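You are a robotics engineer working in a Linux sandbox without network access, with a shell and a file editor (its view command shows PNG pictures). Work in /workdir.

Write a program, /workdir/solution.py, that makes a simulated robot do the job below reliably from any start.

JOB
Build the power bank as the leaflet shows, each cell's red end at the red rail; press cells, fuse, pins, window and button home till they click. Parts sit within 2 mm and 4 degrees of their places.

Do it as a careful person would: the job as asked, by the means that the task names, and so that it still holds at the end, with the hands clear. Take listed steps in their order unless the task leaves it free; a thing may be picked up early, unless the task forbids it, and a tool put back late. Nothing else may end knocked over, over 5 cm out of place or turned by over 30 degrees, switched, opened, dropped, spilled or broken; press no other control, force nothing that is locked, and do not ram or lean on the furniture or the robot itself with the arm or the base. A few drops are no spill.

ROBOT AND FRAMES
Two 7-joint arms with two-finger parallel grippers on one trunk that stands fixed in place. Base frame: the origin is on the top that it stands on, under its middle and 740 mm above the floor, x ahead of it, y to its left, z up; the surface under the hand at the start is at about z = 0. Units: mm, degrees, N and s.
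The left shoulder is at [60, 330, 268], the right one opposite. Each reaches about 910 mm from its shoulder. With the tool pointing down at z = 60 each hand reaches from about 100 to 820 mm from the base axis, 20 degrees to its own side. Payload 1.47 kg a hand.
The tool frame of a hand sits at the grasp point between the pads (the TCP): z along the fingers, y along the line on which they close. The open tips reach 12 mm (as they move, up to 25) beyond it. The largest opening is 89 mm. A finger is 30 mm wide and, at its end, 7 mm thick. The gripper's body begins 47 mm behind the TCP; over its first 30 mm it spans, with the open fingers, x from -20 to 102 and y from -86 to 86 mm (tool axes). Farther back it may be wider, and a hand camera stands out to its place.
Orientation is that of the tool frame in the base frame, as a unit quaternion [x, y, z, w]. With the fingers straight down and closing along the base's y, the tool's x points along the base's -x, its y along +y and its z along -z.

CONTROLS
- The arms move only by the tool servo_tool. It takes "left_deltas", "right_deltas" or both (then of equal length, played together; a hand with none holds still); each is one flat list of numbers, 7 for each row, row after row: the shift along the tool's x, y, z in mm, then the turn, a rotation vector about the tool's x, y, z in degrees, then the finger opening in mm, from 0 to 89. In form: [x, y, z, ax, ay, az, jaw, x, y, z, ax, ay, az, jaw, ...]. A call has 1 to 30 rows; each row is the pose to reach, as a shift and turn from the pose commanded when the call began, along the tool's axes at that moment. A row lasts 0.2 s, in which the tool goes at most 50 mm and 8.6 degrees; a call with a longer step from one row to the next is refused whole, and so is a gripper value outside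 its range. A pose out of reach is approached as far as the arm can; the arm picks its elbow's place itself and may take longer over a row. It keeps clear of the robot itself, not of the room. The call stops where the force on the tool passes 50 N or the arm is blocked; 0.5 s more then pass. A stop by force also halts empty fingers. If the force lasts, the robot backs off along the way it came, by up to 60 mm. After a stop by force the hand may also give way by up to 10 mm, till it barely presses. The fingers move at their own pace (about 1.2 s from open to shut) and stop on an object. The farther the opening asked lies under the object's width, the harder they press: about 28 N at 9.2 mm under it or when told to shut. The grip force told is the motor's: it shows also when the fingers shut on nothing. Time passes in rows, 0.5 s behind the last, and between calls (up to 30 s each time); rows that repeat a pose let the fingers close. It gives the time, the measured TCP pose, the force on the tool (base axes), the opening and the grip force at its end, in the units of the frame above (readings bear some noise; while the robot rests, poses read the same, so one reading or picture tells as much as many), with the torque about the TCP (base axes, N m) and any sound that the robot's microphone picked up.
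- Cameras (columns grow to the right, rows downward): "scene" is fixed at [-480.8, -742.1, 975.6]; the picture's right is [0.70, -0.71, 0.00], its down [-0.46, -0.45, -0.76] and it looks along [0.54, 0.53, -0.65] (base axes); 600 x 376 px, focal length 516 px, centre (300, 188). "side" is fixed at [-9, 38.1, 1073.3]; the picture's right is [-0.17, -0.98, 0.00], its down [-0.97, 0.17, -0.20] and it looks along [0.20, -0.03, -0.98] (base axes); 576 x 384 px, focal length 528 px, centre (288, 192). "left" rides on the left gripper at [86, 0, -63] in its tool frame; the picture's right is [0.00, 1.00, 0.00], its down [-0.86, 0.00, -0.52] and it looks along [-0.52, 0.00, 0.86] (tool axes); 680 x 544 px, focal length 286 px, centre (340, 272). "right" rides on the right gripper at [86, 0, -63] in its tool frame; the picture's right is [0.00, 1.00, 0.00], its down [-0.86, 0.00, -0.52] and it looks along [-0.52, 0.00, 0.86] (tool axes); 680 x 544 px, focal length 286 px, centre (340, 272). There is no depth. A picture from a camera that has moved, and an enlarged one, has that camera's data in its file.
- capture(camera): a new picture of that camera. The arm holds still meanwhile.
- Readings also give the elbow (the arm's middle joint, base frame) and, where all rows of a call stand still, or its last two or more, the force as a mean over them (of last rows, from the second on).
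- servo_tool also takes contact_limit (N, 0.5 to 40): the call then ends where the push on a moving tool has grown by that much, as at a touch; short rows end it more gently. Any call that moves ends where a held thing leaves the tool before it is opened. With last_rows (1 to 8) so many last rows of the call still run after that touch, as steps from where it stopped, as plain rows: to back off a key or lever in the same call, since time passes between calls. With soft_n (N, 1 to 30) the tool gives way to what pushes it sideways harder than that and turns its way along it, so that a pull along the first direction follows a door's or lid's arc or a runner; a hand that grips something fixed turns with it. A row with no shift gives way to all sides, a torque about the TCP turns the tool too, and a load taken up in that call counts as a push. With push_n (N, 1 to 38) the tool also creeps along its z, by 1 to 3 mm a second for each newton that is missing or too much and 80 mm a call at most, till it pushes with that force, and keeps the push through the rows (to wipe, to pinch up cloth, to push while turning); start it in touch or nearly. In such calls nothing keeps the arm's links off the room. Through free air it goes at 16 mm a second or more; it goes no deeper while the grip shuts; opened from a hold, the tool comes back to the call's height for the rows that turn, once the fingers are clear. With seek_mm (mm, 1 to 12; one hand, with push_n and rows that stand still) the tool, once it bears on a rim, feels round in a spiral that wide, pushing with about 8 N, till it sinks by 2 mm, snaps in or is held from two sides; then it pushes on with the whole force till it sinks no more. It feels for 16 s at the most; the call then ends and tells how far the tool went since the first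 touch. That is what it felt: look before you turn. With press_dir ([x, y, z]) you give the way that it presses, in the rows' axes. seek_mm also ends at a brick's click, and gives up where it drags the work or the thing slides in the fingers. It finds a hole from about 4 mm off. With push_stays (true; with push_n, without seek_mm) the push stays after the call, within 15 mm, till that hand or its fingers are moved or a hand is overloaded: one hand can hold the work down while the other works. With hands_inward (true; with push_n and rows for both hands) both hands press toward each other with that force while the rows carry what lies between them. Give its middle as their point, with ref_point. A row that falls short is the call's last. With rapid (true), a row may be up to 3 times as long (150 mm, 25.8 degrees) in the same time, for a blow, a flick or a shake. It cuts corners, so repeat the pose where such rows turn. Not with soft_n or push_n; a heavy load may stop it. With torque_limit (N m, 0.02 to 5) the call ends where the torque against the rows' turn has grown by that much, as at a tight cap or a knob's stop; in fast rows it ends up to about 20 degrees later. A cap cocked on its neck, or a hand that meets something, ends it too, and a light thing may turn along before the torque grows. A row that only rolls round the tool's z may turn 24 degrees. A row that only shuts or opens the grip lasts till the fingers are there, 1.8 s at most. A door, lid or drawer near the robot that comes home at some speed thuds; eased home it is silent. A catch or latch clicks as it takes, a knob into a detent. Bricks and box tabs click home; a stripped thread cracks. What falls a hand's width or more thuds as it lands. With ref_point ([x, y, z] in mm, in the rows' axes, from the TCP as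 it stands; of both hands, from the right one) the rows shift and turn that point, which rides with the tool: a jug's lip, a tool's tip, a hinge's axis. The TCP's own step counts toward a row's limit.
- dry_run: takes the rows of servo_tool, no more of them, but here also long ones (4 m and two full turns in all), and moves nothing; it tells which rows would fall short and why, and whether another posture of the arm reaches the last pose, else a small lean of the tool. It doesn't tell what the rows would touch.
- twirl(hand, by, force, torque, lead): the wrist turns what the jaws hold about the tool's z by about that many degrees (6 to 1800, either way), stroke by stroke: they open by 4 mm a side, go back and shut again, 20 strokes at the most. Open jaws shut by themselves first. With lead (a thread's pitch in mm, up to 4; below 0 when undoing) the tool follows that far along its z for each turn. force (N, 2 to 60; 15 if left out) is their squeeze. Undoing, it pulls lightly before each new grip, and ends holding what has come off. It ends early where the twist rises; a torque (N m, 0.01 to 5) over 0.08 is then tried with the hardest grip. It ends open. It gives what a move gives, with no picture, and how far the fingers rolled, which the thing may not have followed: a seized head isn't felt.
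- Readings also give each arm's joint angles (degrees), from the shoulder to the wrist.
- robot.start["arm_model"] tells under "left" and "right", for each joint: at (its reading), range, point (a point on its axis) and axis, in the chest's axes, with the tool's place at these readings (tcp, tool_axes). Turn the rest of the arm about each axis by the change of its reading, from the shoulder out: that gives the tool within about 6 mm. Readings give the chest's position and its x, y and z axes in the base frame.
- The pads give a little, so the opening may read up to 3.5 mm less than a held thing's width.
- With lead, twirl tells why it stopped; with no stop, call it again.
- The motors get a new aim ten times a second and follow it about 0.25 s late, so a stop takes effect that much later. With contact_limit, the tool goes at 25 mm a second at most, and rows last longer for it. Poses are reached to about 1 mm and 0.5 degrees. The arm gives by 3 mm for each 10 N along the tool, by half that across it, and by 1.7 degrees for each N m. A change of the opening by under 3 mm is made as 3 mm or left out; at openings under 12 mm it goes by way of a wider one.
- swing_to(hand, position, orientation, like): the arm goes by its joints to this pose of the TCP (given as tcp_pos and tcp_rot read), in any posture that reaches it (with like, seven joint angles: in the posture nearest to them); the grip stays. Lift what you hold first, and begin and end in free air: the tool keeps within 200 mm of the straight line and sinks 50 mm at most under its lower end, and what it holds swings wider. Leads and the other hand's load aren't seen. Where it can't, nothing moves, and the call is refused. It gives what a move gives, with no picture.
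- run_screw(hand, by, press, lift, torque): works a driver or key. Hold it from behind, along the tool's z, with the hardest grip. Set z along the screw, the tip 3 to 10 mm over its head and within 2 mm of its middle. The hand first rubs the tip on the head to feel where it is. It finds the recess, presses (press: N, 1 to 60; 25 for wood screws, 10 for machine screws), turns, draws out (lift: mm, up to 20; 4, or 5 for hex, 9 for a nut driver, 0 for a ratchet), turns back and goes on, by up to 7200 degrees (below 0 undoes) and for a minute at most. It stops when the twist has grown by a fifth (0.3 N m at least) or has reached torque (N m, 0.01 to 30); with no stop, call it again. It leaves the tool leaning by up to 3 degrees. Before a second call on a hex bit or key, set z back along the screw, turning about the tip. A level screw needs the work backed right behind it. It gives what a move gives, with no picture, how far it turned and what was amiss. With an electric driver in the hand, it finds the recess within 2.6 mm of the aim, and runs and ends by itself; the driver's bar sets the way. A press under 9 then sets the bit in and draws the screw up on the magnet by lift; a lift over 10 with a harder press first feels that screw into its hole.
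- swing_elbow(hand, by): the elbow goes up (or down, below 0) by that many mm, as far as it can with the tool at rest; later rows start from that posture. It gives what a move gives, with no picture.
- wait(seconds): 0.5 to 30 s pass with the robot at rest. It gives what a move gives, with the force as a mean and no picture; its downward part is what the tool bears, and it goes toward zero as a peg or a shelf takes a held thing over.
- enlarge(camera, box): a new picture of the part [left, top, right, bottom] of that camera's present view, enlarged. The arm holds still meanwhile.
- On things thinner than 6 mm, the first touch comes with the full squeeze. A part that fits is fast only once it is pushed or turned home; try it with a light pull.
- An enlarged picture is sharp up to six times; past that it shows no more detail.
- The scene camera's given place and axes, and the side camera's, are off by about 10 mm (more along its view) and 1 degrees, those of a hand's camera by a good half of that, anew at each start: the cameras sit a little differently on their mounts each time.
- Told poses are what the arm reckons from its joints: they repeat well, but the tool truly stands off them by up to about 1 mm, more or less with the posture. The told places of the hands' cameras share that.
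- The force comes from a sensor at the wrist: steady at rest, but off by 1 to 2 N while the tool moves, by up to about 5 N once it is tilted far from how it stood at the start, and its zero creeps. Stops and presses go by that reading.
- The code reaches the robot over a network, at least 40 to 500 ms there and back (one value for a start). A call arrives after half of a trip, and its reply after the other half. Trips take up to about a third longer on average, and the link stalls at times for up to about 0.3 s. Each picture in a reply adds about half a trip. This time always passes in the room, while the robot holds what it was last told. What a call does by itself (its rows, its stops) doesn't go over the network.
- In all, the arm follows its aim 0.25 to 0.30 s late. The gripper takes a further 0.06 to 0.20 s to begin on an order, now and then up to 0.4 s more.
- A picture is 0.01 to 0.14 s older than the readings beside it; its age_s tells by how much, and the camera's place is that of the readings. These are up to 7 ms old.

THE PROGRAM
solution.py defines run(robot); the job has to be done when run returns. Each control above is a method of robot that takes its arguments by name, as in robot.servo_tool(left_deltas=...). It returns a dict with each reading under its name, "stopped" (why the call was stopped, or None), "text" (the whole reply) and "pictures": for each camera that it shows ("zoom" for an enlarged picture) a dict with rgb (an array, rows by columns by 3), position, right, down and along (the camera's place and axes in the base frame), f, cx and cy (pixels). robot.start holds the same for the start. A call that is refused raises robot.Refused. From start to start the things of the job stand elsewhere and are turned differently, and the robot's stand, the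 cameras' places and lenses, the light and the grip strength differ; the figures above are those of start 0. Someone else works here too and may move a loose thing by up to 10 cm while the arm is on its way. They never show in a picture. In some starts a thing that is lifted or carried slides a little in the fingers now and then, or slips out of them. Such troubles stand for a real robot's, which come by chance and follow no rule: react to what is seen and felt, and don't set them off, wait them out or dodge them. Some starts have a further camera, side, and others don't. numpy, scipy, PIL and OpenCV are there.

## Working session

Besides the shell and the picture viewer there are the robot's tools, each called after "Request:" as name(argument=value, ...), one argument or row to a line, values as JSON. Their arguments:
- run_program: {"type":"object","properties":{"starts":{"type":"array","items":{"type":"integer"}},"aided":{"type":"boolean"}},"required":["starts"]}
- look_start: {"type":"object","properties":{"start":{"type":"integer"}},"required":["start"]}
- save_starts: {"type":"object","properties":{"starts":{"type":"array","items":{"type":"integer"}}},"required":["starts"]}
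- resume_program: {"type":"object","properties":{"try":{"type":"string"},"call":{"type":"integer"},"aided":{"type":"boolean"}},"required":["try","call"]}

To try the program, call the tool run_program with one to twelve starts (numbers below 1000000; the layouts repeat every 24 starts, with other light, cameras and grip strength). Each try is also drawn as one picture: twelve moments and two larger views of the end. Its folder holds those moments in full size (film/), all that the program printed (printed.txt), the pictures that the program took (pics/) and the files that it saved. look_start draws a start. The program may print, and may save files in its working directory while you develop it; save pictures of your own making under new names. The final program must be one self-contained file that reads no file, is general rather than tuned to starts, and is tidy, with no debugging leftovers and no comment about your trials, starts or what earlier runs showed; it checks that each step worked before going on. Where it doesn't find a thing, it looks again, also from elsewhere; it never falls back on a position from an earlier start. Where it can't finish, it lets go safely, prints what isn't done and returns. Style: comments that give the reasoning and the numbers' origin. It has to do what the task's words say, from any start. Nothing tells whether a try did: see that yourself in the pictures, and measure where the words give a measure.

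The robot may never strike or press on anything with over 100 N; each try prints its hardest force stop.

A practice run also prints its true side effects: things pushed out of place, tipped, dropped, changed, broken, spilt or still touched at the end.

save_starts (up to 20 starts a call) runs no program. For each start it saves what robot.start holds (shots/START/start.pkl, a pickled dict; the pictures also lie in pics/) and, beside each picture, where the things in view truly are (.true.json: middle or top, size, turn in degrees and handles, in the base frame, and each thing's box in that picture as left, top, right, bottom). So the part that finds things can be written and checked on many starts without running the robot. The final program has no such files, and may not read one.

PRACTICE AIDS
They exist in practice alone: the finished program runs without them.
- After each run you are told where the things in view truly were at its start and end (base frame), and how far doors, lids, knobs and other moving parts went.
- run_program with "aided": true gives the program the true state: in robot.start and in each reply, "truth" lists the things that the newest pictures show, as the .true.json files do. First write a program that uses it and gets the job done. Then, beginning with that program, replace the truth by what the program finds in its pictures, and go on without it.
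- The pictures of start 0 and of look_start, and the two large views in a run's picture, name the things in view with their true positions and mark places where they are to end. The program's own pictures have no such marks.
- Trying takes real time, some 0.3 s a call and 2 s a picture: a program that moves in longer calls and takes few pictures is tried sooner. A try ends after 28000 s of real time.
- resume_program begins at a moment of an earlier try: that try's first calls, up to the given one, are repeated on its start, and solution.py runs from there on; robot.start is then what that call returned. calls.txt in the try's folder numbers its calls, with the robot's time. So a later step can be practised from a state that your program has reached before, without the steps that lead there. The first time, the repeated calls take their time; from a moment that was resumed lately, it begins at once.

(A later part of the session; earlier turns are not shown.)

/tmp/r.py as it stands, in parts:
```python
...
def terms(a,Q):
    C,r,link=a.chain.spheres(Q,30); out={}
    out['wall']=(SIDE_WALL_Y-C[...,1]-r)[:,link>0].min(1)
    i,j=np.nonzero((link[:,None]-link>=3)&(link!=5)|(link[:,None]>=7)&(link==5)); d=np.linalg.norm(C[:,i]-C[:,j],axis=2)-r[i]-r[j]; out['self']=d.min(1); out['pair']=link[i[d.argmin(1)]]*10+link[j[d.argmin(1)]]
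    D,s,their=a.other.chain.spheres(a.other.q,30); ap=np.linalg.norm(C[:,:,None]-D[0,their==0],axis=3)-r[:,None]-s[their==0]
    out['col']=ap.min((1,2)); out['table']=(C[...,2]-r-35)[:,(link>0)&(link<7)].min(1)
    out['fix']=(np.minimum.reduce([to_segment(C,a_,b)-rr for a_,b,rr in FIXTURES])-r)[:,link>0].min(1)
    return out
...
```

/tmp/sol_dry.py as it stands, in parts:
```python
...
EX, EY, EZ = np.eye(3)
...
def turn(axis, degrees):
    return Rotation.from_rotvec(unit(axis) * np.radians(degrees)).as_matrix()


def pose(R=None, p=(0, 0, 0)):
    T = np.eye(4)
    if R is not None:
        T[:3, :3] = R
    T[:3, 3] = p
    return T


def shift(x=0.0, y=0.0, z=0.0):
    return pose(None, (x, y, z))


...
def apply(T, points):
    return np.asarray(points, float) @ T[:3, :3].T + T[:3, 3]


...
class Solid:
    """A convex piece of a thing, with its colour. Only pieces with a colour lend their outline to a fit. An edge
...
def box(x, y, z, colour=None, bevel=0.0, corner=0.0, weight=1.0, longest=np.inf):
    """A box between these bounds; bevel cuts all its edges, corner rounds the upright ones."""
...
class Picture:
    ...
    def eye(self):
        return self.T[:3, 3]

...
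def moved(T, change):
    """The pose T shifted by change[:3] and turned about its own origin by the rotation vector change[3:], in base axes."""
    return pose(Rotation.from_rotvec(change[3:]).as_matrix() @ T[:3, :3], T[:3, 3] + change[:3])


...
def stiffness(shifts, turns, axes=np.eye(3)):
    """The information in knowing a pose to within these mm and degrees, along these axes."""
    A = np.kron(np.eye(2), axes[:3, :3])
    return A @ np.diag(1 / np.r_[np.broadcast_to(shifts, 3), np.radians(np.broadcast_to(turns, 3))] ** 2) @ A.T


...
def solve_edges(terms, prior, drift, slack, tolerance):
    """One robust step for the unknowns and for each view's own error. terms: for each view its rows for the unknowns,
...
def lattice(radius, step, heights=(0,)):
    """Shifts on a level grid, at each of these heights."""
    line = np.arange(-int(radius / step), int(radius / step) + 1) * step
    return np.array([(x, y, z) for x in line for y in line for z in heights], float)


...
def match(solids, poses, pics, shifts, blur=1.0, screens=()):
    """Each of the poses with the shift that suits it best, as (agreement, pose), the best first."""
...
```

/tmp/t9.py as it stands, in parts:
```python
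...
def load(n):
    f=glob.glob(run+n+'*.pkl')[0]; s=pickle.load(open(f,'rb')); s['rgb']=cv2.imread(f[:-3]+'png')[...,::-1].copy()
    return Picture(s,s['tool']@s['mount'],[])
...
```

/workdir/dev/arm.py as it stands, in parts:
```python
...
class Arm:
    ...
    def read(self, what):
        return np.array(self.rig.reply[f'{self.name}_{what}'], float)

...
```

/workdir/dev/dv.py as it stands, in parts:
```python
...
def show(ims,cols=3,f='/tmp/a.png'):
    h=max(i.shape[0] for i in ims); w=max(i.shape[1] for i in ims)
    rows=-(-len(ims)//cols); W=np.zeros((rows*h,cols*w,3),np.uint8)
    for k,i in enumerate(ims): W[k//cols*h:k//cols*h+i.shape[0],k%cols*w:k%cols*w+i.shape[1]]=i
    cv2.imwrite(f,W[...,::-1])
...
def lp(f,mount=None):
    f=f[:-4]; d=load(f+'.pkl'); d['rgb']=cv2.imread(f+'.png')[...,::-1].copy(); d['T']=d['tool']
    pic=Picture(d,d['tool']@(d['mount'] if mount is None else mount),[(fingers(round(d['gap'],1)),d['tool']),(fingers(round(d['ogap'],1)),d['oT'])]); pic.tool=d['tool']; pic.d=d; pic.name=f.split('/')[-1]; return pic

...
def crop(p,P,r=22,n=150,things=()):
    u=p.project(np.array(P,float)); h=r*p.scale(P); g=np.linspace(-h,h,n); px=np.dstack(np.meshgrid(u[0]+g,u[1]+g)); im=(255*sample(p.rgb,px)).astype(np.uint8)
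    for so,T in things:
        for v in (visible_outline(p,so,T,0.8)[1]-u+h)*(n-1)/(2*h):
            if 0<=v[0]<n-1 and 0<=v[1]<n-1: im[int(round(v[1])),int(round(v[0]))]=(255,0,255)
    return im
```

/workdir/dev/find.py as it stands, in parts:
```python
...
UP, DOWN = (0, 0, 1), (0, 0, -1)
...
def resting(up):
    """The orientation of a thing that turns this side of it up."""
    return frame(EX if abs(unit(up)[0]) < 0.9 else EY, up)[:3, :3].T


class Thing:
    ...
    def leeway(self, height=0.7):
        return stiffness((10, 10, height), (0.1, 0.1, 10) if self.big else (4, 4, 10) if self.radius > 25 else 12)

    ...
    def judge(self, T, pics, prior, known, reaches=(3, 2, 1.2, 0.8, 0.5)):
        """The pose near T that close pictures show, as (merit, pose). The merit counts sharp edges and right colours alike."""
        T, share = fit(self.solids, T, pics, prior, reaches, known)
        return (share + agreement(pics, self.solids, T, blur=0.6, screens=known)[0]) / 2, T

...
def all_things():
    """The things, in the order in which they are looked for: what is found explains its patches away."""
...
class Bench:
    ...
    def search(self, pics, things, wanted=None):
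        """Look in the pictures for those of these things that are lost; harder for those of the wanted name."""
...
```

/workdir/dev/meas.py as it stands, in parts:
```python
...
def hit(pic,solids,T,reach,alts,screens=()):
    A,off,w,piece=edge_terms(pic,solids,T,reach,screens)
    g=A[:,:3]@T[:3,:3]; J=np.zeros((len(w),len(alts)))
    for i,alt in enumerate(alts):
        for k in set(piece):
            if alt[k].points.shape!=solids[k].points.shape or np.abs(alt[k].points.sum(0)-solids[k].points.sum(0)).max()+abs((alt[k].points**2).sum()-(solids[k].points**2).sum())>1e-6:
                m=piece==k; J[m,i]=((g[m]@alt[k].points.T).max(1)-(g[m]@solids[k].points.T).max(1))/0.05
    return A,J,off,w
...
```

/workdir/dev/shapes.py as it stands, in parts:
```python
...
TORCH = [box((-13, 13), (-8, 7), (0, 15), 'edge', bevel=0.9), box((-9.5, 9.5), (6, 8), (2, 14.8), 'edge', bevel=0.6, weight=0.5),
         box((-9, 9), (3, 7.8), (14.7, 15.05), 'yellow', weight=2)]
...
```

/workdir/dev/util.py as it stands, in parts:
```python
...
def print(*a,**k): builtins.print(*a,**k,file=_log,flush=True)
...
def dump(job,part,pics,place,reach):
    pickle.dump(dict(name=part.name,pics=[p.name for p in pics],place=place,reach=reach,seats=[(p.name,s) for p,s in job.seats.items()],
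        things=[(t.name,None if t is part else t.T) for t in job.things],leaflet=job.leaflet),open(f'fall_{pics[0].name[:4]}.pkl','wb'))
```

```bash
cd /workdir/dev; cat > /tmp/t1.py <<'E'
from dv import *
from find import *
import find
R='/workdir/runs/043_start66/'
def P(n,R=R): return lp(glob.glob(R+f'p{n:03d}*.png')[0])
part=[t for t in all_things() if t.name=='torch'][0]
ims=[]
def best(pics,place,ups):
    out=[]
    for up in ups:
        for yaw in range(0,360,15):
            T=pose(turn(EZ,yaw)@resting(up),place)@shift(*-part.middle)
            out+=match(TORCH,[T],pics,lattice(3,1,(-1,0,1)),1.2)
    out=sorted(out,key=lambda f:-f[0])[:6]
    return max((part.judge(T,pics,part.leeway(2),()) for _,T in out),key=lambda f:f[0])
for ns,place,ups in (((33,34),(185.9,347.9,7.5),[UP]),((36,37),(250.5,-30,7.5),[UP]),((36,37),(250.5,-30,7.5),[(0,-1,0)]),((123,124),(316,-109,11),[(0,1,0)])):
    pics=[P(n) for n in ns]; m,T=best(pics,place,ups); print(ns,m,apply(T,part.middle),T[2,:3])
    ims+=[crop(p,apply(T,part.middle),20,330,[(TORCH,T)]) for p in pics]
show(ims,4)
E
export OMP_NUM_THREADS=1 OPENBLAS_NUM_THREADS=1; PYTHONPATH=. timeout 300 python3 /tmp/t1.py
```

```text
Traceback (most recent call last):
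  File "/tmp/t1.py", line 1, in <module>
    from dv import *
  File "/workdir/dev/dv.py", line 3, in <module>
    from shapes import *
  File "/workdir/dev/shapes.py", line 2, in <module>
    from arm import *
  File "/workdir/dev/arm.py", line 2, in <module>
    from vis import *
  File "/workdir/dev/vis.py", line 2, in <module>
    from kin import *
  File "/workdir/dev/kin.py", line 6, in <module>
    import cv2
ModuleNotFoundError: No module named 'cv2'
```

View /tmp/a.png

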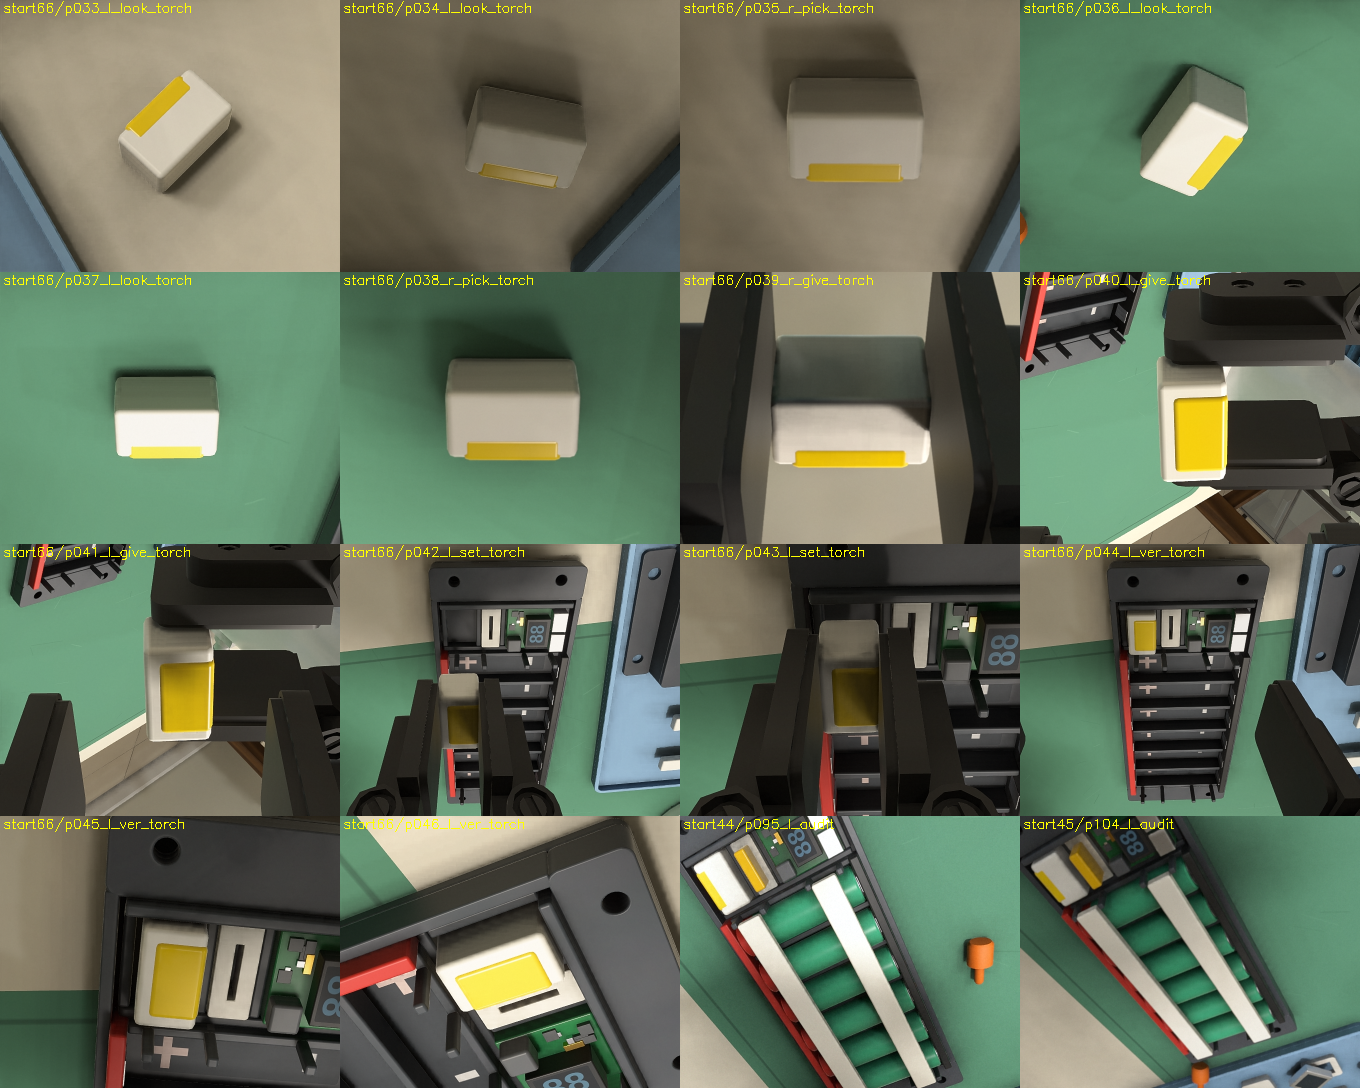

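```bash
cd /workdir/dev; echo $PYTHONPATH; export OMP_NUM_THREADS=1 OPENBLAS_NUM_THREADS=1; PYTHONPATH=$PYTHONPATH:. timeout 300 python3 /tmp/t1.py
```

```text
(33, 34) 0.6451274854012778 [185.75 347.79   7.37] [-0.01 -0.    1.  ]
(36, 37) 0.6395854796790089 [249.86 -29.49   7.22] [ 0.01 -0.    1.  ]
(36, 37) 0.7571267432766564 [250.56 -29.51   7.08] [ 0.01 -1.   -0.05]
(123, 124) 0.745004218906064 [ 315.83 -108.26   10.91] [-0.02  1.   -0.01]
```

View /tmp/a.png

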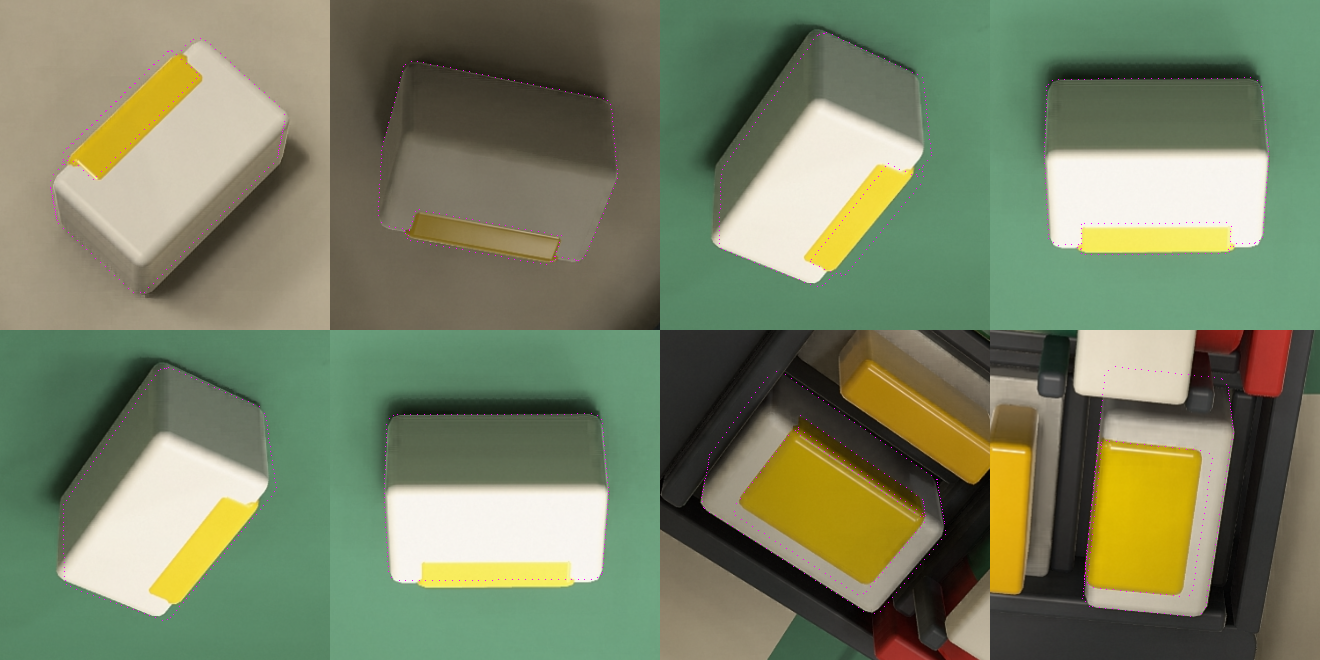

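```bash
cd /workdir/dev; cat > /tmp/t2.py <<'E'
from dv import *
from find import *
import re
part=[t for t in all_things() if t.name=='torch'][0]
sets=[]
for R in sorted(glob.glob('/workdir/runs/04[1-3]_*')):
    log=open(R+'/log.txt').read()
    m=re.search(r'inspect torch (\S+) \[[^]]*\] \[([^]]*)\] up',log)
    fs=sorted(glob.glob(R+'/p*look_torch.png'))[:2]
    if not m or len(fs)<2: continue
    sets.append((fs,np.array(m[2].split(),float),UP))
R='/workdir/runs/043_start66/'
g=lambda *ns:[glob.glob(R+f'p{n:03d}*.png')[0] for n in ns]
sets+=[(g(36,37),(250.5,-30,7.5),UP),(g(123,124),(316,-109,11),(0,1,0)),(g(129,130),(316,-109,11),(0,1,0))]
out=[]
for fs,place,up in sets:
    pics=[lp(f) for f in fs]; c=[]
    for yaw in range(0,360,15):
        c+=match(TORCH,[pose(turn(EZ,yaw)@resting(up),place)@shift(*-part.middle)],pics,lattice(2,1,(-1,0,1)),1.2)
    m,T=max((part.judge(T,pics,part.leeway(2),()) for _,T in sorted(c,key=lambda f:-f[0])[:4]),key=lambda f:f[0])
    print(fs[0][14:],round(m,2),apply(T,part.middle),T[2,:3]); out.append((fs,T))
pickle.dump(out,open('/tmp/torch.pkl','wb'))
E
export OMP_NUM_THREADS=1 OPENBLAS_NUM_THREADS=1; PYTHONPATH=$PYTHONPATH:. timeout 500 python3 /tmp/t2.py; cat grip.py
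```

```text
041_start29/p033_l_look_torch.png 0.89 [243.56 207.71  11.56] [-0. -0.  1.]
041_start32/p035_l_look_torch.png 0.83 [153.87 349.08   7.3 ] [-0.   -0.01  1.  ]
041_start34/p033_l_look_torch.png 0.9 [162.4  323.62   7.52] [-0.    0.01  1.  ]
041_start35/p028_l_look_torch.png 0.89 [215.18 167.86  11.81] [ 0.01 -0.    1.  ]
041_start52/p028_l_look_torch.png 0.93 [238.28 209.73  11.94] [ 0.01 -0.    1.  ]
042_start36/p033_l_look_torch.png 0.84 [161.   200.08  11.58] [ 0.02 -0.01  1.  ]
042_start38/p028_l_look_torch.png 0.84 [167.79 403.92   7.57] [-0.    0.01  1.  ]
042_start39/p033_l_look_torch.png 0.84 [388.93 249.69   8.08] [ 0.   -0.01  1.  ]
042_start41/p036_l_look_torch.png 0.8 [350.44 325.12   7.91] [ 0.02 -0.02  1.  ]
042_start55/p036_l_look_torch.png 0.88 [253.64 371.23   8.04] [-0.01  0.01  1.  ]
042_start85/p028_l_look_torch.png 0.68 [181.98 375.72   6.48] [ 0.01 -0.01  1.  ]
043_start31/p043_l_look_torch.png 0.84 [253.65 370.01   7.72] [-0.  0.  1.]
043_start45/p031_l_look_torch.png 0.72 [308.69 358.28   7.25] [-0.01 -0.01  1.  ]
043_start46/p033_l_look_torch.png 0.78 [169.76 211.23  10.71] [ 0.   -0.02  1.  ]
043_start66/p033_l_look_torch.png 0.64 [185.76 347.79   7.39] [-0.01 -0.    1.  ]
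043_start67/p031_l_look_torch.png 0.86 [163.47 373.36   7.71] [-0.    0.01  1.  ]
043_start66/p036_l_look_torch.png 0.64 [249.86 -29.49   7.22] [ 0.01 -0.    1.  ]
043_start66/p123_l_audit.png 0.75 [ 315.83 -108.26   10.91] [-0.02  1.   -0.01]
043_start66/p129_l_look_torch.png 0.72 [ 315.83 -107.82   11.85] [ 0.02  0.99 -0.12]
#IMPORTS
from find import *
#END

# A grip is the box between the two pads in the part's frame, the axis along which they close, and a cost.
Grip = namedtuple('Grip', 'x y z axis cost')
# homes: where the part goes in the case. The heights count from there: at entry it first meets the case, under sunk it
# is surely on its way in, and from drop it may be let go. force: how hard it is pushed while it is held.
# top: the height of the face on which it is pressed till it clicks; None if it is only laid in.
Fitting = namedtuple('Fitting', 'grips homes entry sunk drop force top')
FITTINGS = {
    'case': Fitting([Grip((-20, 20), (-41, 41), (0, 12), 1, 0)], [], 0, 0, 0, 0, None),
    'board': Fitting([Grip((-12, 12), (-16, 16), (3, 14.5), 1, 0), Grip((-13, 13), (-15, 15), (0, 8.5), 0, 0)],
                     [shift(67.9, -16.85, 3)], 11, 5.2, 3.5, 3, None),
    'torch': Fitting([Grip((-9, 9), (-8, 8), (2, 14.5), 1, 0), Grip((-13, 13), (-7, 6), (0.5, 14.5), 0, 2)],
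                     [shift(67.9, 24.9, 3)], 11, 5.2, 3.5, 3, None),
    'fuse': Fitting([Grip((-9, 9), (-2.6, 2.6), (0, 12.1), 1, 0), Grip((-9.4, 9.4), (-2.6, 2.6), (0, 12.1), 0, 0)],
                    [shift(68, 8, 11)], 6.5, 4.5, 3, 15, 12.15),
    'cell': Fitting([Grip((-8.5, 8.5), (-4, 4), (-32.5, 32.5), 2, 0), Grip((0, 0), (-9, 9), (-14, 14), 1, 0)],
                    [frame(EX, EY, (x, 0, 12)) for x in BAYS], 15, 11, 13, 0, 9),
    'pad': Fitting([Grip((-14, 14), (-6, 6), (0, 5), 1, 0)], [shift(-16.55, 20 * a, 21) for a in SIDES], 4, 2.5, 1.5, 0, None),
    'lid': Fitting([Grip((-30, 7), (-6.5, 6.5), (18, 27), 1, 0)], [shift(0, 0, 12)], 13, 1.5, 0, 4, None),
    'pin': Fitting([Grip((0, 0), (-6.8, 6.8), (0, 12.5), 1, 0), Grip((0, 0), (-2.5, 2.5), (-11.5, 0), 1, 2),
                    Grip((-2, 2), (-1, 1), (-12, 13.05), 2, 8)], [shift(x, y, 15.5) for x, y in CORNERS], 12, 7, 4, 11, 13.05),
    'window': Fitting([Grip((-11, 11), (-11.9, 11.9), (0, 6), 1, 0), Grip((-11.9, 11.9), (-11, 11), (0, 6), 0, 0)],
                      [shift(68, -17.8, 30)], 3, 2, 0, 19, 6.3),
    'button': Fitting([Grip((0, 0), (-7.4, 7.4), (0, 7.5), 1, 0), Grip((0, 0), (-2.95, 2.95), (-5, 0), 1, 2),
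                       Grip((-2, 2), (-1, 1), (-5, 7.9), 2, 8)], [shift(67.9, 18.05, 30)], 5, 3.3, 1, 11, 7.9)}
ASIDE = [0] + [a * x for x in (3, 6, 7.5, 9, 10.5, 12, 13.2, 14.3, 15.5, 17, 20) for a in SIDES]     # from the pads' middle

# Grasps that differ only by a shift of the part between the pads: its poses in the tool frame, and their costs.
# Rough ones don't meet its faces squarely, so that it may turn as the fingers close.
Grasps = namedtuple('Grasps', 'width local costs rough', defaults=(False,))
# Those grasps with the part at one pose: the tool's poses, their costs, and for a home the heights of letting go.
Way = namedtuple('Way', 'grasps tools costs drops home', defaults=(None, None))


def opening(width):
    """How wide the fingers stand round a part: 3 mm clear on each side, and not under the 12 mm that they reach directly."""
    return max(width + 6.0, 12.5) if width else 0.0


@functools.lru_cache(None)
def hand_points(width):
    """Points on the outside of the room that the hand takes up as it closes on that width. They are 4 mm apart, so
    that nothing slips between them."""
    def rim(half, corner, end, back):
        points = [(half - corner + corner * np.cos(a), end - corner + corner * np.sin(a)) for a in (0, np.pi / 4, np.pi / 2)]
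        points += [(half, z) for z in np.arange(end - corner - 4, end - back, -4)] + [(x, end) for x in np.arange(1.7, half - corner - 1, 3.5)]
        return [(a * x, z) for x, z in points for a in SIDES]

    tip, shut, wide = tip_reach(width), width / 2, opening(width) / 2
    layers = [(rim(14.7, 2.9, tip - 1.2, 12), [shut + 0.3]), (rim(16, 3.8, tip, 36), np.linspace(shut + 2, wide + 7, 3)),
              (rim(7.8, 5.5, tip - 7.9, 24), [wide + 10.5, wide + 14]), (rim(19, 2, tip - 37, 4), [wide + 12, wide + 24]),
              ([(x, -47) for x in range(-20, 103, 15)], [0, 25]), ([(x, -47) for x in (-20, 0, 20)], [wide + 30, wide + 42]),
              ([(-42, -80), (-59, -100), (-45, -130), (110, -65)], [0, 15]), ([(-25, -280), (25, -280)], [25])]
    return np.array([(x, a * y, z) for outline, ys in layers for x, z in outline for y in ys for a in SIDES])


def tightness(gap):
    """The cost of passing something by this gap. Places are known to half a mm, so 3 mm are plenty."""
    return np.where(gap > 0.45, 2 * np.maximum(3 - gap, 0) ** 2, np.inf)


def crowding(tools, width, things):
    """What speaks against the hand closing at each of these poses, among these things on the table."""
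    if len(tools) > 200:                                            # in portions, to spare memory
        return np.concatenate([crowding(some, width, things) for some in np.array_split(tools, 2)])
    points = hand_points(width) @ tools[:, :3, :3].transpose(0, 2, 1) + tools[:, None, :3, 3]
    feet = np.min([foot_room(tools @ shift(z=-back), opening(width)) for back in (0, 30, 60)], axis=0)     # on its way down too
    cost = tightness(points[..., 2].min(axis=1)) + np.where(feet > 0.5, 0.3 * np.maximum(12 - feet, 0) ** 2, np.inf)
    ok = np.isfinite(cost)
    if ok.any():
        cost[ok] += tightness(gaps(points[ok], things, 3)).sum(axis=0)
    return cost


def on_pad(x, z, tip):
    """How far inside the pads' outline these points of the tool's middle plane lie."""
    return np.minimum.reduce([14.7 - np.abs(x), tip - 1.2 - z, (11.8 + tip - np.abs(x) - z) / np.sqrt(2)])


def shallowness(bite):
    """The cost of a grasp that reaches this far onto the part. One of 8 mm still holds after a slide of a few mm."""
    return np.where(bite > 1.6, 2 * np.maximum(5 - bite, 0) ** 2 + np.maximum(8 - bite, 0), np.inf)


def midway(grip):
    """Points all over the face that lies midway between the pads."""
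    bounds = np.array(grip[:3], float)
    bounds[grip.axis] = bounds[grip.axis].mean()
    return np.unique(np.stack(np.meshgrid(*[np.linspace(a, b, 9) for a, b in bounds]), axis=-1).reshape(-1, 3), axis=0)


@functools.lru_cache(None)
def all_grasps(part):
    """The grasps that a part offers: for each grip the approaches all round, 15 degrees apart, the camera on either side."""
    found = []
    for grip in FITTINGS[part.name].grips:
        face, across = midway(grip), np.eye(3)[grip.axis]
        width, middle = float(np.ptp(grip[grip.axis])), np.mean(grip[:3], axis=1)
        wider = [([s], np.eye(4)) for s in part.solids if np.abs((s.points - middle) @ across).max() > width / 2 + 1]
        tip = tip_reach(width)
        rolls = range(0, 360, 15) if part.period else [0] if grip.axis == 2 else range(0, 181, 15)
        for roll, side in [(roll, side) for roll in rolls for side in SIDES]:
            z = turn(across, roll) @ (EX if grip.axis == 2 else -EZ)
            R = np.array([np.cross(side * across, z), side * across, z]).round(6)
            first = ((face - middle) @ z).min()
            local = np.array([pose(R, (x, 0, tip - 1.2 - bite - first) - R @ middle)
                              for x in ASIDE for bite in (2.3, 3.1, 4, 5, 6.5, 8, 10, 12)])
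            x, _, z = np.moveaxis(face @ R.T + local[:, None, :3, 3], 2, 0)
            inside = on_pad(x, z, tip)
            bite, covered = inside.max(axis=1), inside > 0
            centre = (x * covered).sum(axis=1) / np.maximum(covered.sum(axis=1), 1)
            lever = np.abs(centre - (R @ part.middle)[0] - local[:, 0, 3])
            costs = grip.cost + shallowness(bite) + 0.15 * np.abs(centre) + 0.2 * lever + 4 * (1 - covered.mean(axis=1))
            costs += 0.3 * tightness(gaps((hand_points(width) - local[:, None, :3, 3]) @ R, wider, 3)).sum(axis=0)
            ok = np.isfinite(costs)
            if ok.any():
                found.append(Grasps(width, local[ok], costs[ok]))
    return found


def rough_grasps(part, random):
    """Grasps from any side on a part as it lies. The fingers straddle as much of it as is in their way."""
    grips, outside, found = FITTINGS[part.name].grips, part.skin[::len(part.skin) // 400 + 1], []
    axis = np.linspace(part.points[:, 2].min() + 0.5, part.points[:, 2].max() - 0.5, 25)[:, None] * EZ
    core = np.vstack([midway(grip) for grip in grips]) if part.period else axis
    widest = min(np.ptp(grip[grip.axis]) for grip in grips) + 15
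    for yaw, tilt, roll in random.uniform((0, -50, -20), (360, 50, 20), (2000, 3)):
        R = (down(yaw, tilt) @ turn(EX, roll * random.random())).T @ part.T[:3, :3]
        (x, y, z), (u, _, w) = R @ outside.T, R @ core[np.linalg.norm(core - random.choice(core), axis=1) < 22].T
        spots = np.array([(a - u.mean(), -w.mean() - depth) for a in ASIDE for depth in (0, 1, 2, 3, 4.5)])       # from the tips' middle
        bite = on_pad(u + spots[:, :1], w + spots[:, 1:], 1.2).max(axis=1)
        spots, bite = spots[bite > 1.6], bite[bite > 1.6]
        inside = on_pad(x + spots[:, :1], z + spots[:, 1:], 1.2)
        (low, high), (inner_low, inner_high) = ((np.where(inside > least, y, 99).min(axis=1), np.where(inside > least, y, -99).max(axis=1))
                                                for least in (-2.8, 1))
        widths = 2 * np.ceil((high - low) / 2) * (inner_low - low < 1.5) * (high - inner_high < 1.5)      # the pads' rims would squirt it out
        for width in set(widths[(widths > 0) & (widths <= widest)]):
            ok = widths == width
            places = np.column_stack([spots[ok, 0], -(low + high)[ok] / 2, spots[ok, 1] + tip_reach(width) - 1.2])
            found.append(Grasps(width, np.array([pose(R, p) for p in places]), 15 + shallowness(bite[ok]) + 0.3 * width, True))
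    return found


def way(grasps, T, things, steepest=50):
    """The grasps on a part at pose T; None if the hand has no room or leans by more than steepest degrees."""
    R = T[:3, :3] @ grasps.local[0, :3, :3].T
    lean, roll = np.degrees(np.arccos(np.clip(-R[2, 2], -1, 1))), np.degrees(np.arcsin(min(abs(R[2, 1]), 1)))
    if lean > steepest or roll > 35:
        return None
    tools = T @ np.linalg.inv(grasps.local)
    costs = grasps.costs + (lean / 15) ** 2 + (roll / 8) ** 2 + crowding(tools, grasps.width, things)
    return Way(grasps, tools, costs) if np.isfinite(costs).any() else None


def pickings(part, choice, things):
    """The ways to take up a part where it lies, by these grasps. A round part is the same at any turn about its axis."""
    poses = [part.T]
    if not part.period:
        level = frame(EZ if abs(part.T[2, 2]) < 0.95 else EX, part.T[:3, 2], part.T[:3, 3])
        poses = [level @ spin(EZ, a) for a in range(0, 360, 15)]
    return [w for grasps in choice for T in ([part.T] if grasps.rough else poses) if (w := way(grasps, T, things))]


def settings(grasps, base, seat, drop, things, steepest, per_mm=1.5):
    """The way to set a part down at base @ seat by these grasps, each let go as low as the fingers allow, or None."""
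    drops, costs = np.linspace(drop, 0, int(np.ceil(drop / 2)) + 1), []
    for height in drops:
        found = way(grasps._replace(costs=0 * grasps.costs), base @ shift(z=height) @ seat, things, steepest)
        if found is None:
            break
        costs.append(found.costs + per_mm * height)
    if costs:
        return Way(grasps, base @ seat @ np.linalg.inv(grasps.local), np.min(costs, axis=0), drops[np.argmin(costs, axis=0)], seat)
    return None


def placings(part, choice, case, homes, drop, things):
    """The ways to set a part into these homes of the case by these grasps. A cell rests 7 mm up till it is pressed, so
    that letting go higher costs it little."""
    return [w for grasps in choice for home in homes for angle in range(0, 360, part.period or 30)
            if (w := settings(grasps, case, home @ spin(EZ, angle), drop, things, 47, 0.5 if part.name == 'cell' else 1.5))]


def heights(grasps):
    """How low and how high the finger plates reach along the part's z axis, for each grasp."""
    tip = tip_reach(grasps.width)
    z = (np.array([(x, 0, h) for x in (-16, 16) for h in (tip, tip - 40)]) - grasps.local[:, None, :3, 3]) @ grasps.local[0, :3, 2]
    return z.min(axis=1), z.max(axis=1)


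def upright(grasps):
    """Whether these grasps come straight down the part's z axis."""
    return grasps.local[0, 2, 2] < -0.999


def gives(part, grasps):
    """Whether a hand with these grasps leaves the top of a small part to the other: it comes from below, or from the
    side with its camera below."""
    x, _, z = grasps.local[0, :3, 2]
    return part.radius < 25 and (x < -0.985 or z > 0.985)


def sharing(giving, taking):
    """What speaks against each pair of two hands' grasps on one part; the second hand takes it from above."""
    return tightness(heights(taking)[0] - heights(giving)[1][:, None] - 0.2)


def run_to(tool, height=CLUTTER_TOP + 12):
    """The tool's poses for coming down along its axis, from above everything on the table."""
    back = max((height + 8 - apply(tool, (0, 0, 25))[2]) / -tool[2, 2], 20)
    return [tool @ shift(z=-back), tool]


def touching(part, T, tools, direction):
    """How far short of each of these poses the shut hand, coming in along that direction, touches the part at T; inf if
    it passes by."""
    if len(tools) > 200:
        return np.concatenate([touching(part, T, some, direction) for some in np.array_split(tools, 2)])
    skin, tips, short = apply(T, part.skin[::len(part.skin) // 400 + 1]), hand_points(0), np.full(len(tools), 40.0)
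    tips, going = tips[tips[:, 2] > tip_reach(0) - 30], np.ones(len(tools), bool)
    for _ in range(16):
        if going.any():
            R, p = tools[going, :3, :3], tools[going, None, :3, 3] - short[going, None, None] * direction
            gap = np.minimum(gaps((skin - p) @ R, [(fingers(0.0), np.eye(4))], 15).min(axis=0),
                             gaps(tips @ R.transpose(0, 2, 1) + p, [(part.solids, T)], 15).min(axis=0))
            short[going] -= gap
            going[going] = gap > 0.15
    return np.where(going, np.inf, short)


def shifted(tools, steps):
    """Each of these poses shifted by its own step."""
    tools = np.array(tools)
    tools[:, :3, 3] += steps
    return tools


def leanings(random, count=3000):
    """Poses of the shut hand that have the lowest end of its tips at the origin. They lean to any side by up to 63
    degrees, beyond which the hand's body would be in the table."""
    yaw, lean, side = random.uniform(0, (360, 63, 360), (count, 3)).T
    R = Rotation.from_euler('ZXZ', np.column_stack([side, lean, yaw]), degrees=True).as_matrix() @ down()
    tips = np.vstack([s.points for s in fingers(0.0)]) @ R.transpose(0, 2, 1)
    lowest = tips[..., 2].min(axis=1)
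    low = tips[..., 2:] < lowest[:, None, None] + 4
    ends = np.column_stack([(tips[..., :2] * low).sum(axis=1) / low.sum(axis=1), lowest])
    return np.array([pose(*both) for both in zip(R, -ends)])


def roomiest(tools, things, count):
    """The numbers of so many of these poses in which the shut hand has most room."""
    costs = crowding(tools, 0, things)
    return np.argsort(costs, kind='stable')[:min(count, np.isfinite(costs).sum())]


def pressings(part, things, random):
    """Poses in which the shut finger tips rest on top of a part, and their costs. A round part may roll rather than come along."""
    spots = apply(part.T, part.solids[0].middle) + lattice(6, 3, [50])
    spots[:, 2] -= [depth_to([(part.solids, part.T)], spot, -EZ[None])[0] for spot in spots]
    top = spots[spots[:, 2] > spots[:, 2].max() - 1].mean(axis=0)
    plumb = [pose(R, -R @ (x, 0, tip_reach(0))) for R in map(down, range(0, 360, 30)) for x in (-11, 0, 11)]
    tools = shifted([*plumb, *leanings(random, 9000)], top)
    tools = tools[roomiest(tools, things, 200)]
    short = np.minimum(touching(part, part.T, tools, -EZ), 99)
    return shifted(tools, short[:, None] * EZ), 2 * np.abs(short) + (5 if part.period else 60)


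def pushings(part, angle, things, random):
    """Poses in which the shut fingers stand 2.5 mm behind a part to push it in this direction, and their costs. It only
    follows if the push goes straight ahead through its middle and not down on it. How the place of the first touch
    changes when the part is shifted or turned a little tells the push's direction and its lever."""
    (ahead, across, _), body = turn(EZ, angle).T, apply(part.T, part.solids[0].middle)
    tools, heights = leanings(random), apply(part.T, part.points)[:, 2]
    aside, z = random.uniform((-14, heights.min() + 1.2), (14, heights.max() - 3), (len(tools), 2)).T
    tools = shifted(tools, body * (1, 1, 0) + np.outer(aside, across) + np.outer(z, EZ))
    tools = tools[np.min([foot_room(tools @ shift(z=-back), 0) for back in (30, 60)], axis=0) > 0]
    short = touching(part, part.T, tools, ahead)
    tools = shifted(tools[short < 99], -short[short < 99, None] * ahead)
    tools = tools[roomiest(shifted(tools, -2.5 * ahead), [*things, (part.solids, shift(*2 * ahead) @ part.T)], 400)]
    changes = [shift(*1.5 * a * across) for a in SIDES] + [shift(z=-1.5)] + [shift(*body) @ spin(EZ, 12 * a) @ shift(*-body) for a in SIDES]
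    left, right, lower, one, other = (np.clip(touching(part, change @ part.T, tools, ahead), -30, 30) for change in changes)
    sideways, downward, lever = np.maximum(np.abs(left), np.abs(right)) / 1.5, np.abs(lower) / 1.5, np.abs(one - other) / np.radians(24)
    return shifted(tools, -2.5 * ahead), (sideways / 0.15) ** 2 + (downward / 0.35) ** 2 + (lever / 1.5) ** 2


def spheres_round(part):
    """Spheres that cover a held part, in the tool frame."""
    low, high = part.points.min(axis=0), part.points.max(axis=0)
    counts = np.ceil((high - low) / 42).astype(int)
    size = (high - low) / counts
    return [(apply(part.local, low + size * np.add(k, 0.5)), np.linalg.norm(size) / 2) for k in np.ndindex(*counts)]
```

```bash
cd /workdir/dev; cat > /tmp/t3.py <<'E'
from meas import *
from find import *
sets=load('/tmp/torch.pkl'); sets=sets[:16:2]+sets[16:]
data=[[[lp(f) for f in fs],T,np.zeros((2,6))] for fs,T in sets]
def make(P):
    return [box((-P['hx'],P['hx']),(P['y0'],P['y1']),(0,P['zt']),'edge',bevel=P['bev']),
            box((-P['lx'],P['lx']),(P['ly0']+0.5,P['ly1']),(P['lz0'],P['lz1']),'yellow',bevel=0.4,weight=2),
            Solid([(x,y,z+d) for x in (-P['sx'],P['sx']) for y,z in ((P['ly0'],P['lz1']),(6,13)) for d in (0,-0.04)],'yellow',2)]
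P=dict(hx=13,y0=-8,y1=7,zt=15,bev=.9,lx=9.3,ly0=3.5,ly1=8,lz0=3,lz1=15.05,sx=9)
names=['hx','y1','zt','bev','lx','ly0','ly1','lz0','lz1']; n=len(names); P0=dict(P)
for reach in (1.5,1.2,1,.8,.6,.6,.5,.5):
    solids=make(P); alts=[make({**P,k:P[k]+.05}) for k in names]; N=n+6*len(data); prior=np.zeros((N,N)); prior[:n,:n]=np.eye(n)/1.5**2; drift=np.zeros(N); drift[:n]=[P[k]-P0[k] for k in names]; terms=[]
    for i,(pics,T,sl) in enumerate(data):
        o=n+6*i; prior[o:o+6,o:o+6]=stiffness(3,3)
        for p,s in zip(pics,sl):
            A,J,off,w=hit(p,solids,moved(T,s),reach,alts); F=np.zeros((len(w),N)); F[:,:n]=J; F[:,o:o+6]=A; terms.append((F,A,off,w))
    step,own=solve_edges(terms,prior,drift,np.vstack([d[2] for d in data]),reach/2)
    for i,k in enumerate(names): P[k]+=step[i]
    for i,d in enumerate(data): d[1]=moved(d[1],step[n+6*i:][:6]); d[2]=d[2]+own[2*i:2*i+2]
    print({k:round(float(P[k]),2) for k in names})
print([np.abs(d[2][:,:3]).max().round(2) for d in data])
show([crop(p,apply(d[1],(0,0,7.5)),20,330,[(make(P),moved(d[1],s))]) for d in data[-6:] for p,s in zip(d[0],d[2])],4)
E
export OMP_NUM_THREADS=1 OPENBLAS_NUM_THREADS=1; PYTHONPATH=$PYTHONPATH:. timeout 500 python3 /tmp/t3.py
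```

```text
{'hx': 12.84, 'y1': 7.16, 'zt': 15.2, 'bev': 0.89, 'lx': 9.27, 'ly0': 2.83, 'ly1': 7.48, 'lz0': 3.43, 'lz1': 15.28}
{'hx': 12.83, 'y1': 7.15, 'zt': 15.17, 'bev': 0.87, 'lx': 9.32, 'ly0': 2.82, 'ly1': 7.47, 'lz0': 3.35, 'lz1': 15.21}
{'hx': 12.83, 'y1': 7.11, 'zt': 15.16, 'bev': 0.85, 'lx': 9.34, 'ly0': 2.86, 'ly1': 7.49, 'lz0': 3.34, 'lz1': 15.17}
{'hx': 12.83, 'y1': 7.09, 'zt': 15.12, 'bev': 0.82, 'lx': 9.36, 'ly0': 2.9, 'ly1': 7.5, 'lz0': 3.34, 'lz1': 15.14}
{'hx': 12.84, 'y1': 7.08, 'zt': 15.11, 'bev': 0.81, 'lx': 9.38, 'ly0': 2.93, 'ly1': 7.51, 'lz0': 3.33, 'lz1': 15.12}
{'hx': 12.84, 'y1': 7.09, 'zt': 15.11, 'bev': 0.81, 'lx': 9.38, 'ly0': 2.95, 'ly1': 7.52, 'lz0': 3.34, 'lz1': 15.12}
{'hx': 12.84, 'y1': 7.11, 'zt': 15.11, 'bev': 0.83, 'lx': 9.4, 'ly0': 2.96, 'ly1': 7.52, 'lz0': 3.34, 'lz1': 15.13}
{'hx': 12.84, 'y1': 7.11, 'zt': 15.12, 'bev': 0.83, 'lx': 9.4, 'ly0': 2.97, 'ly1': 7.53, 'lz0': 3.34, 'lz1': 15.13}
[np.float64(0.18), np.float64(0.08), np.float64(0.17), np.float64(0.0), np.float64(0.21), np.float64(0.55), np.float64(0.07), np.float64(0.26), np.float64(0.38), np.float64(0.07), np.float64(0.12)]
```

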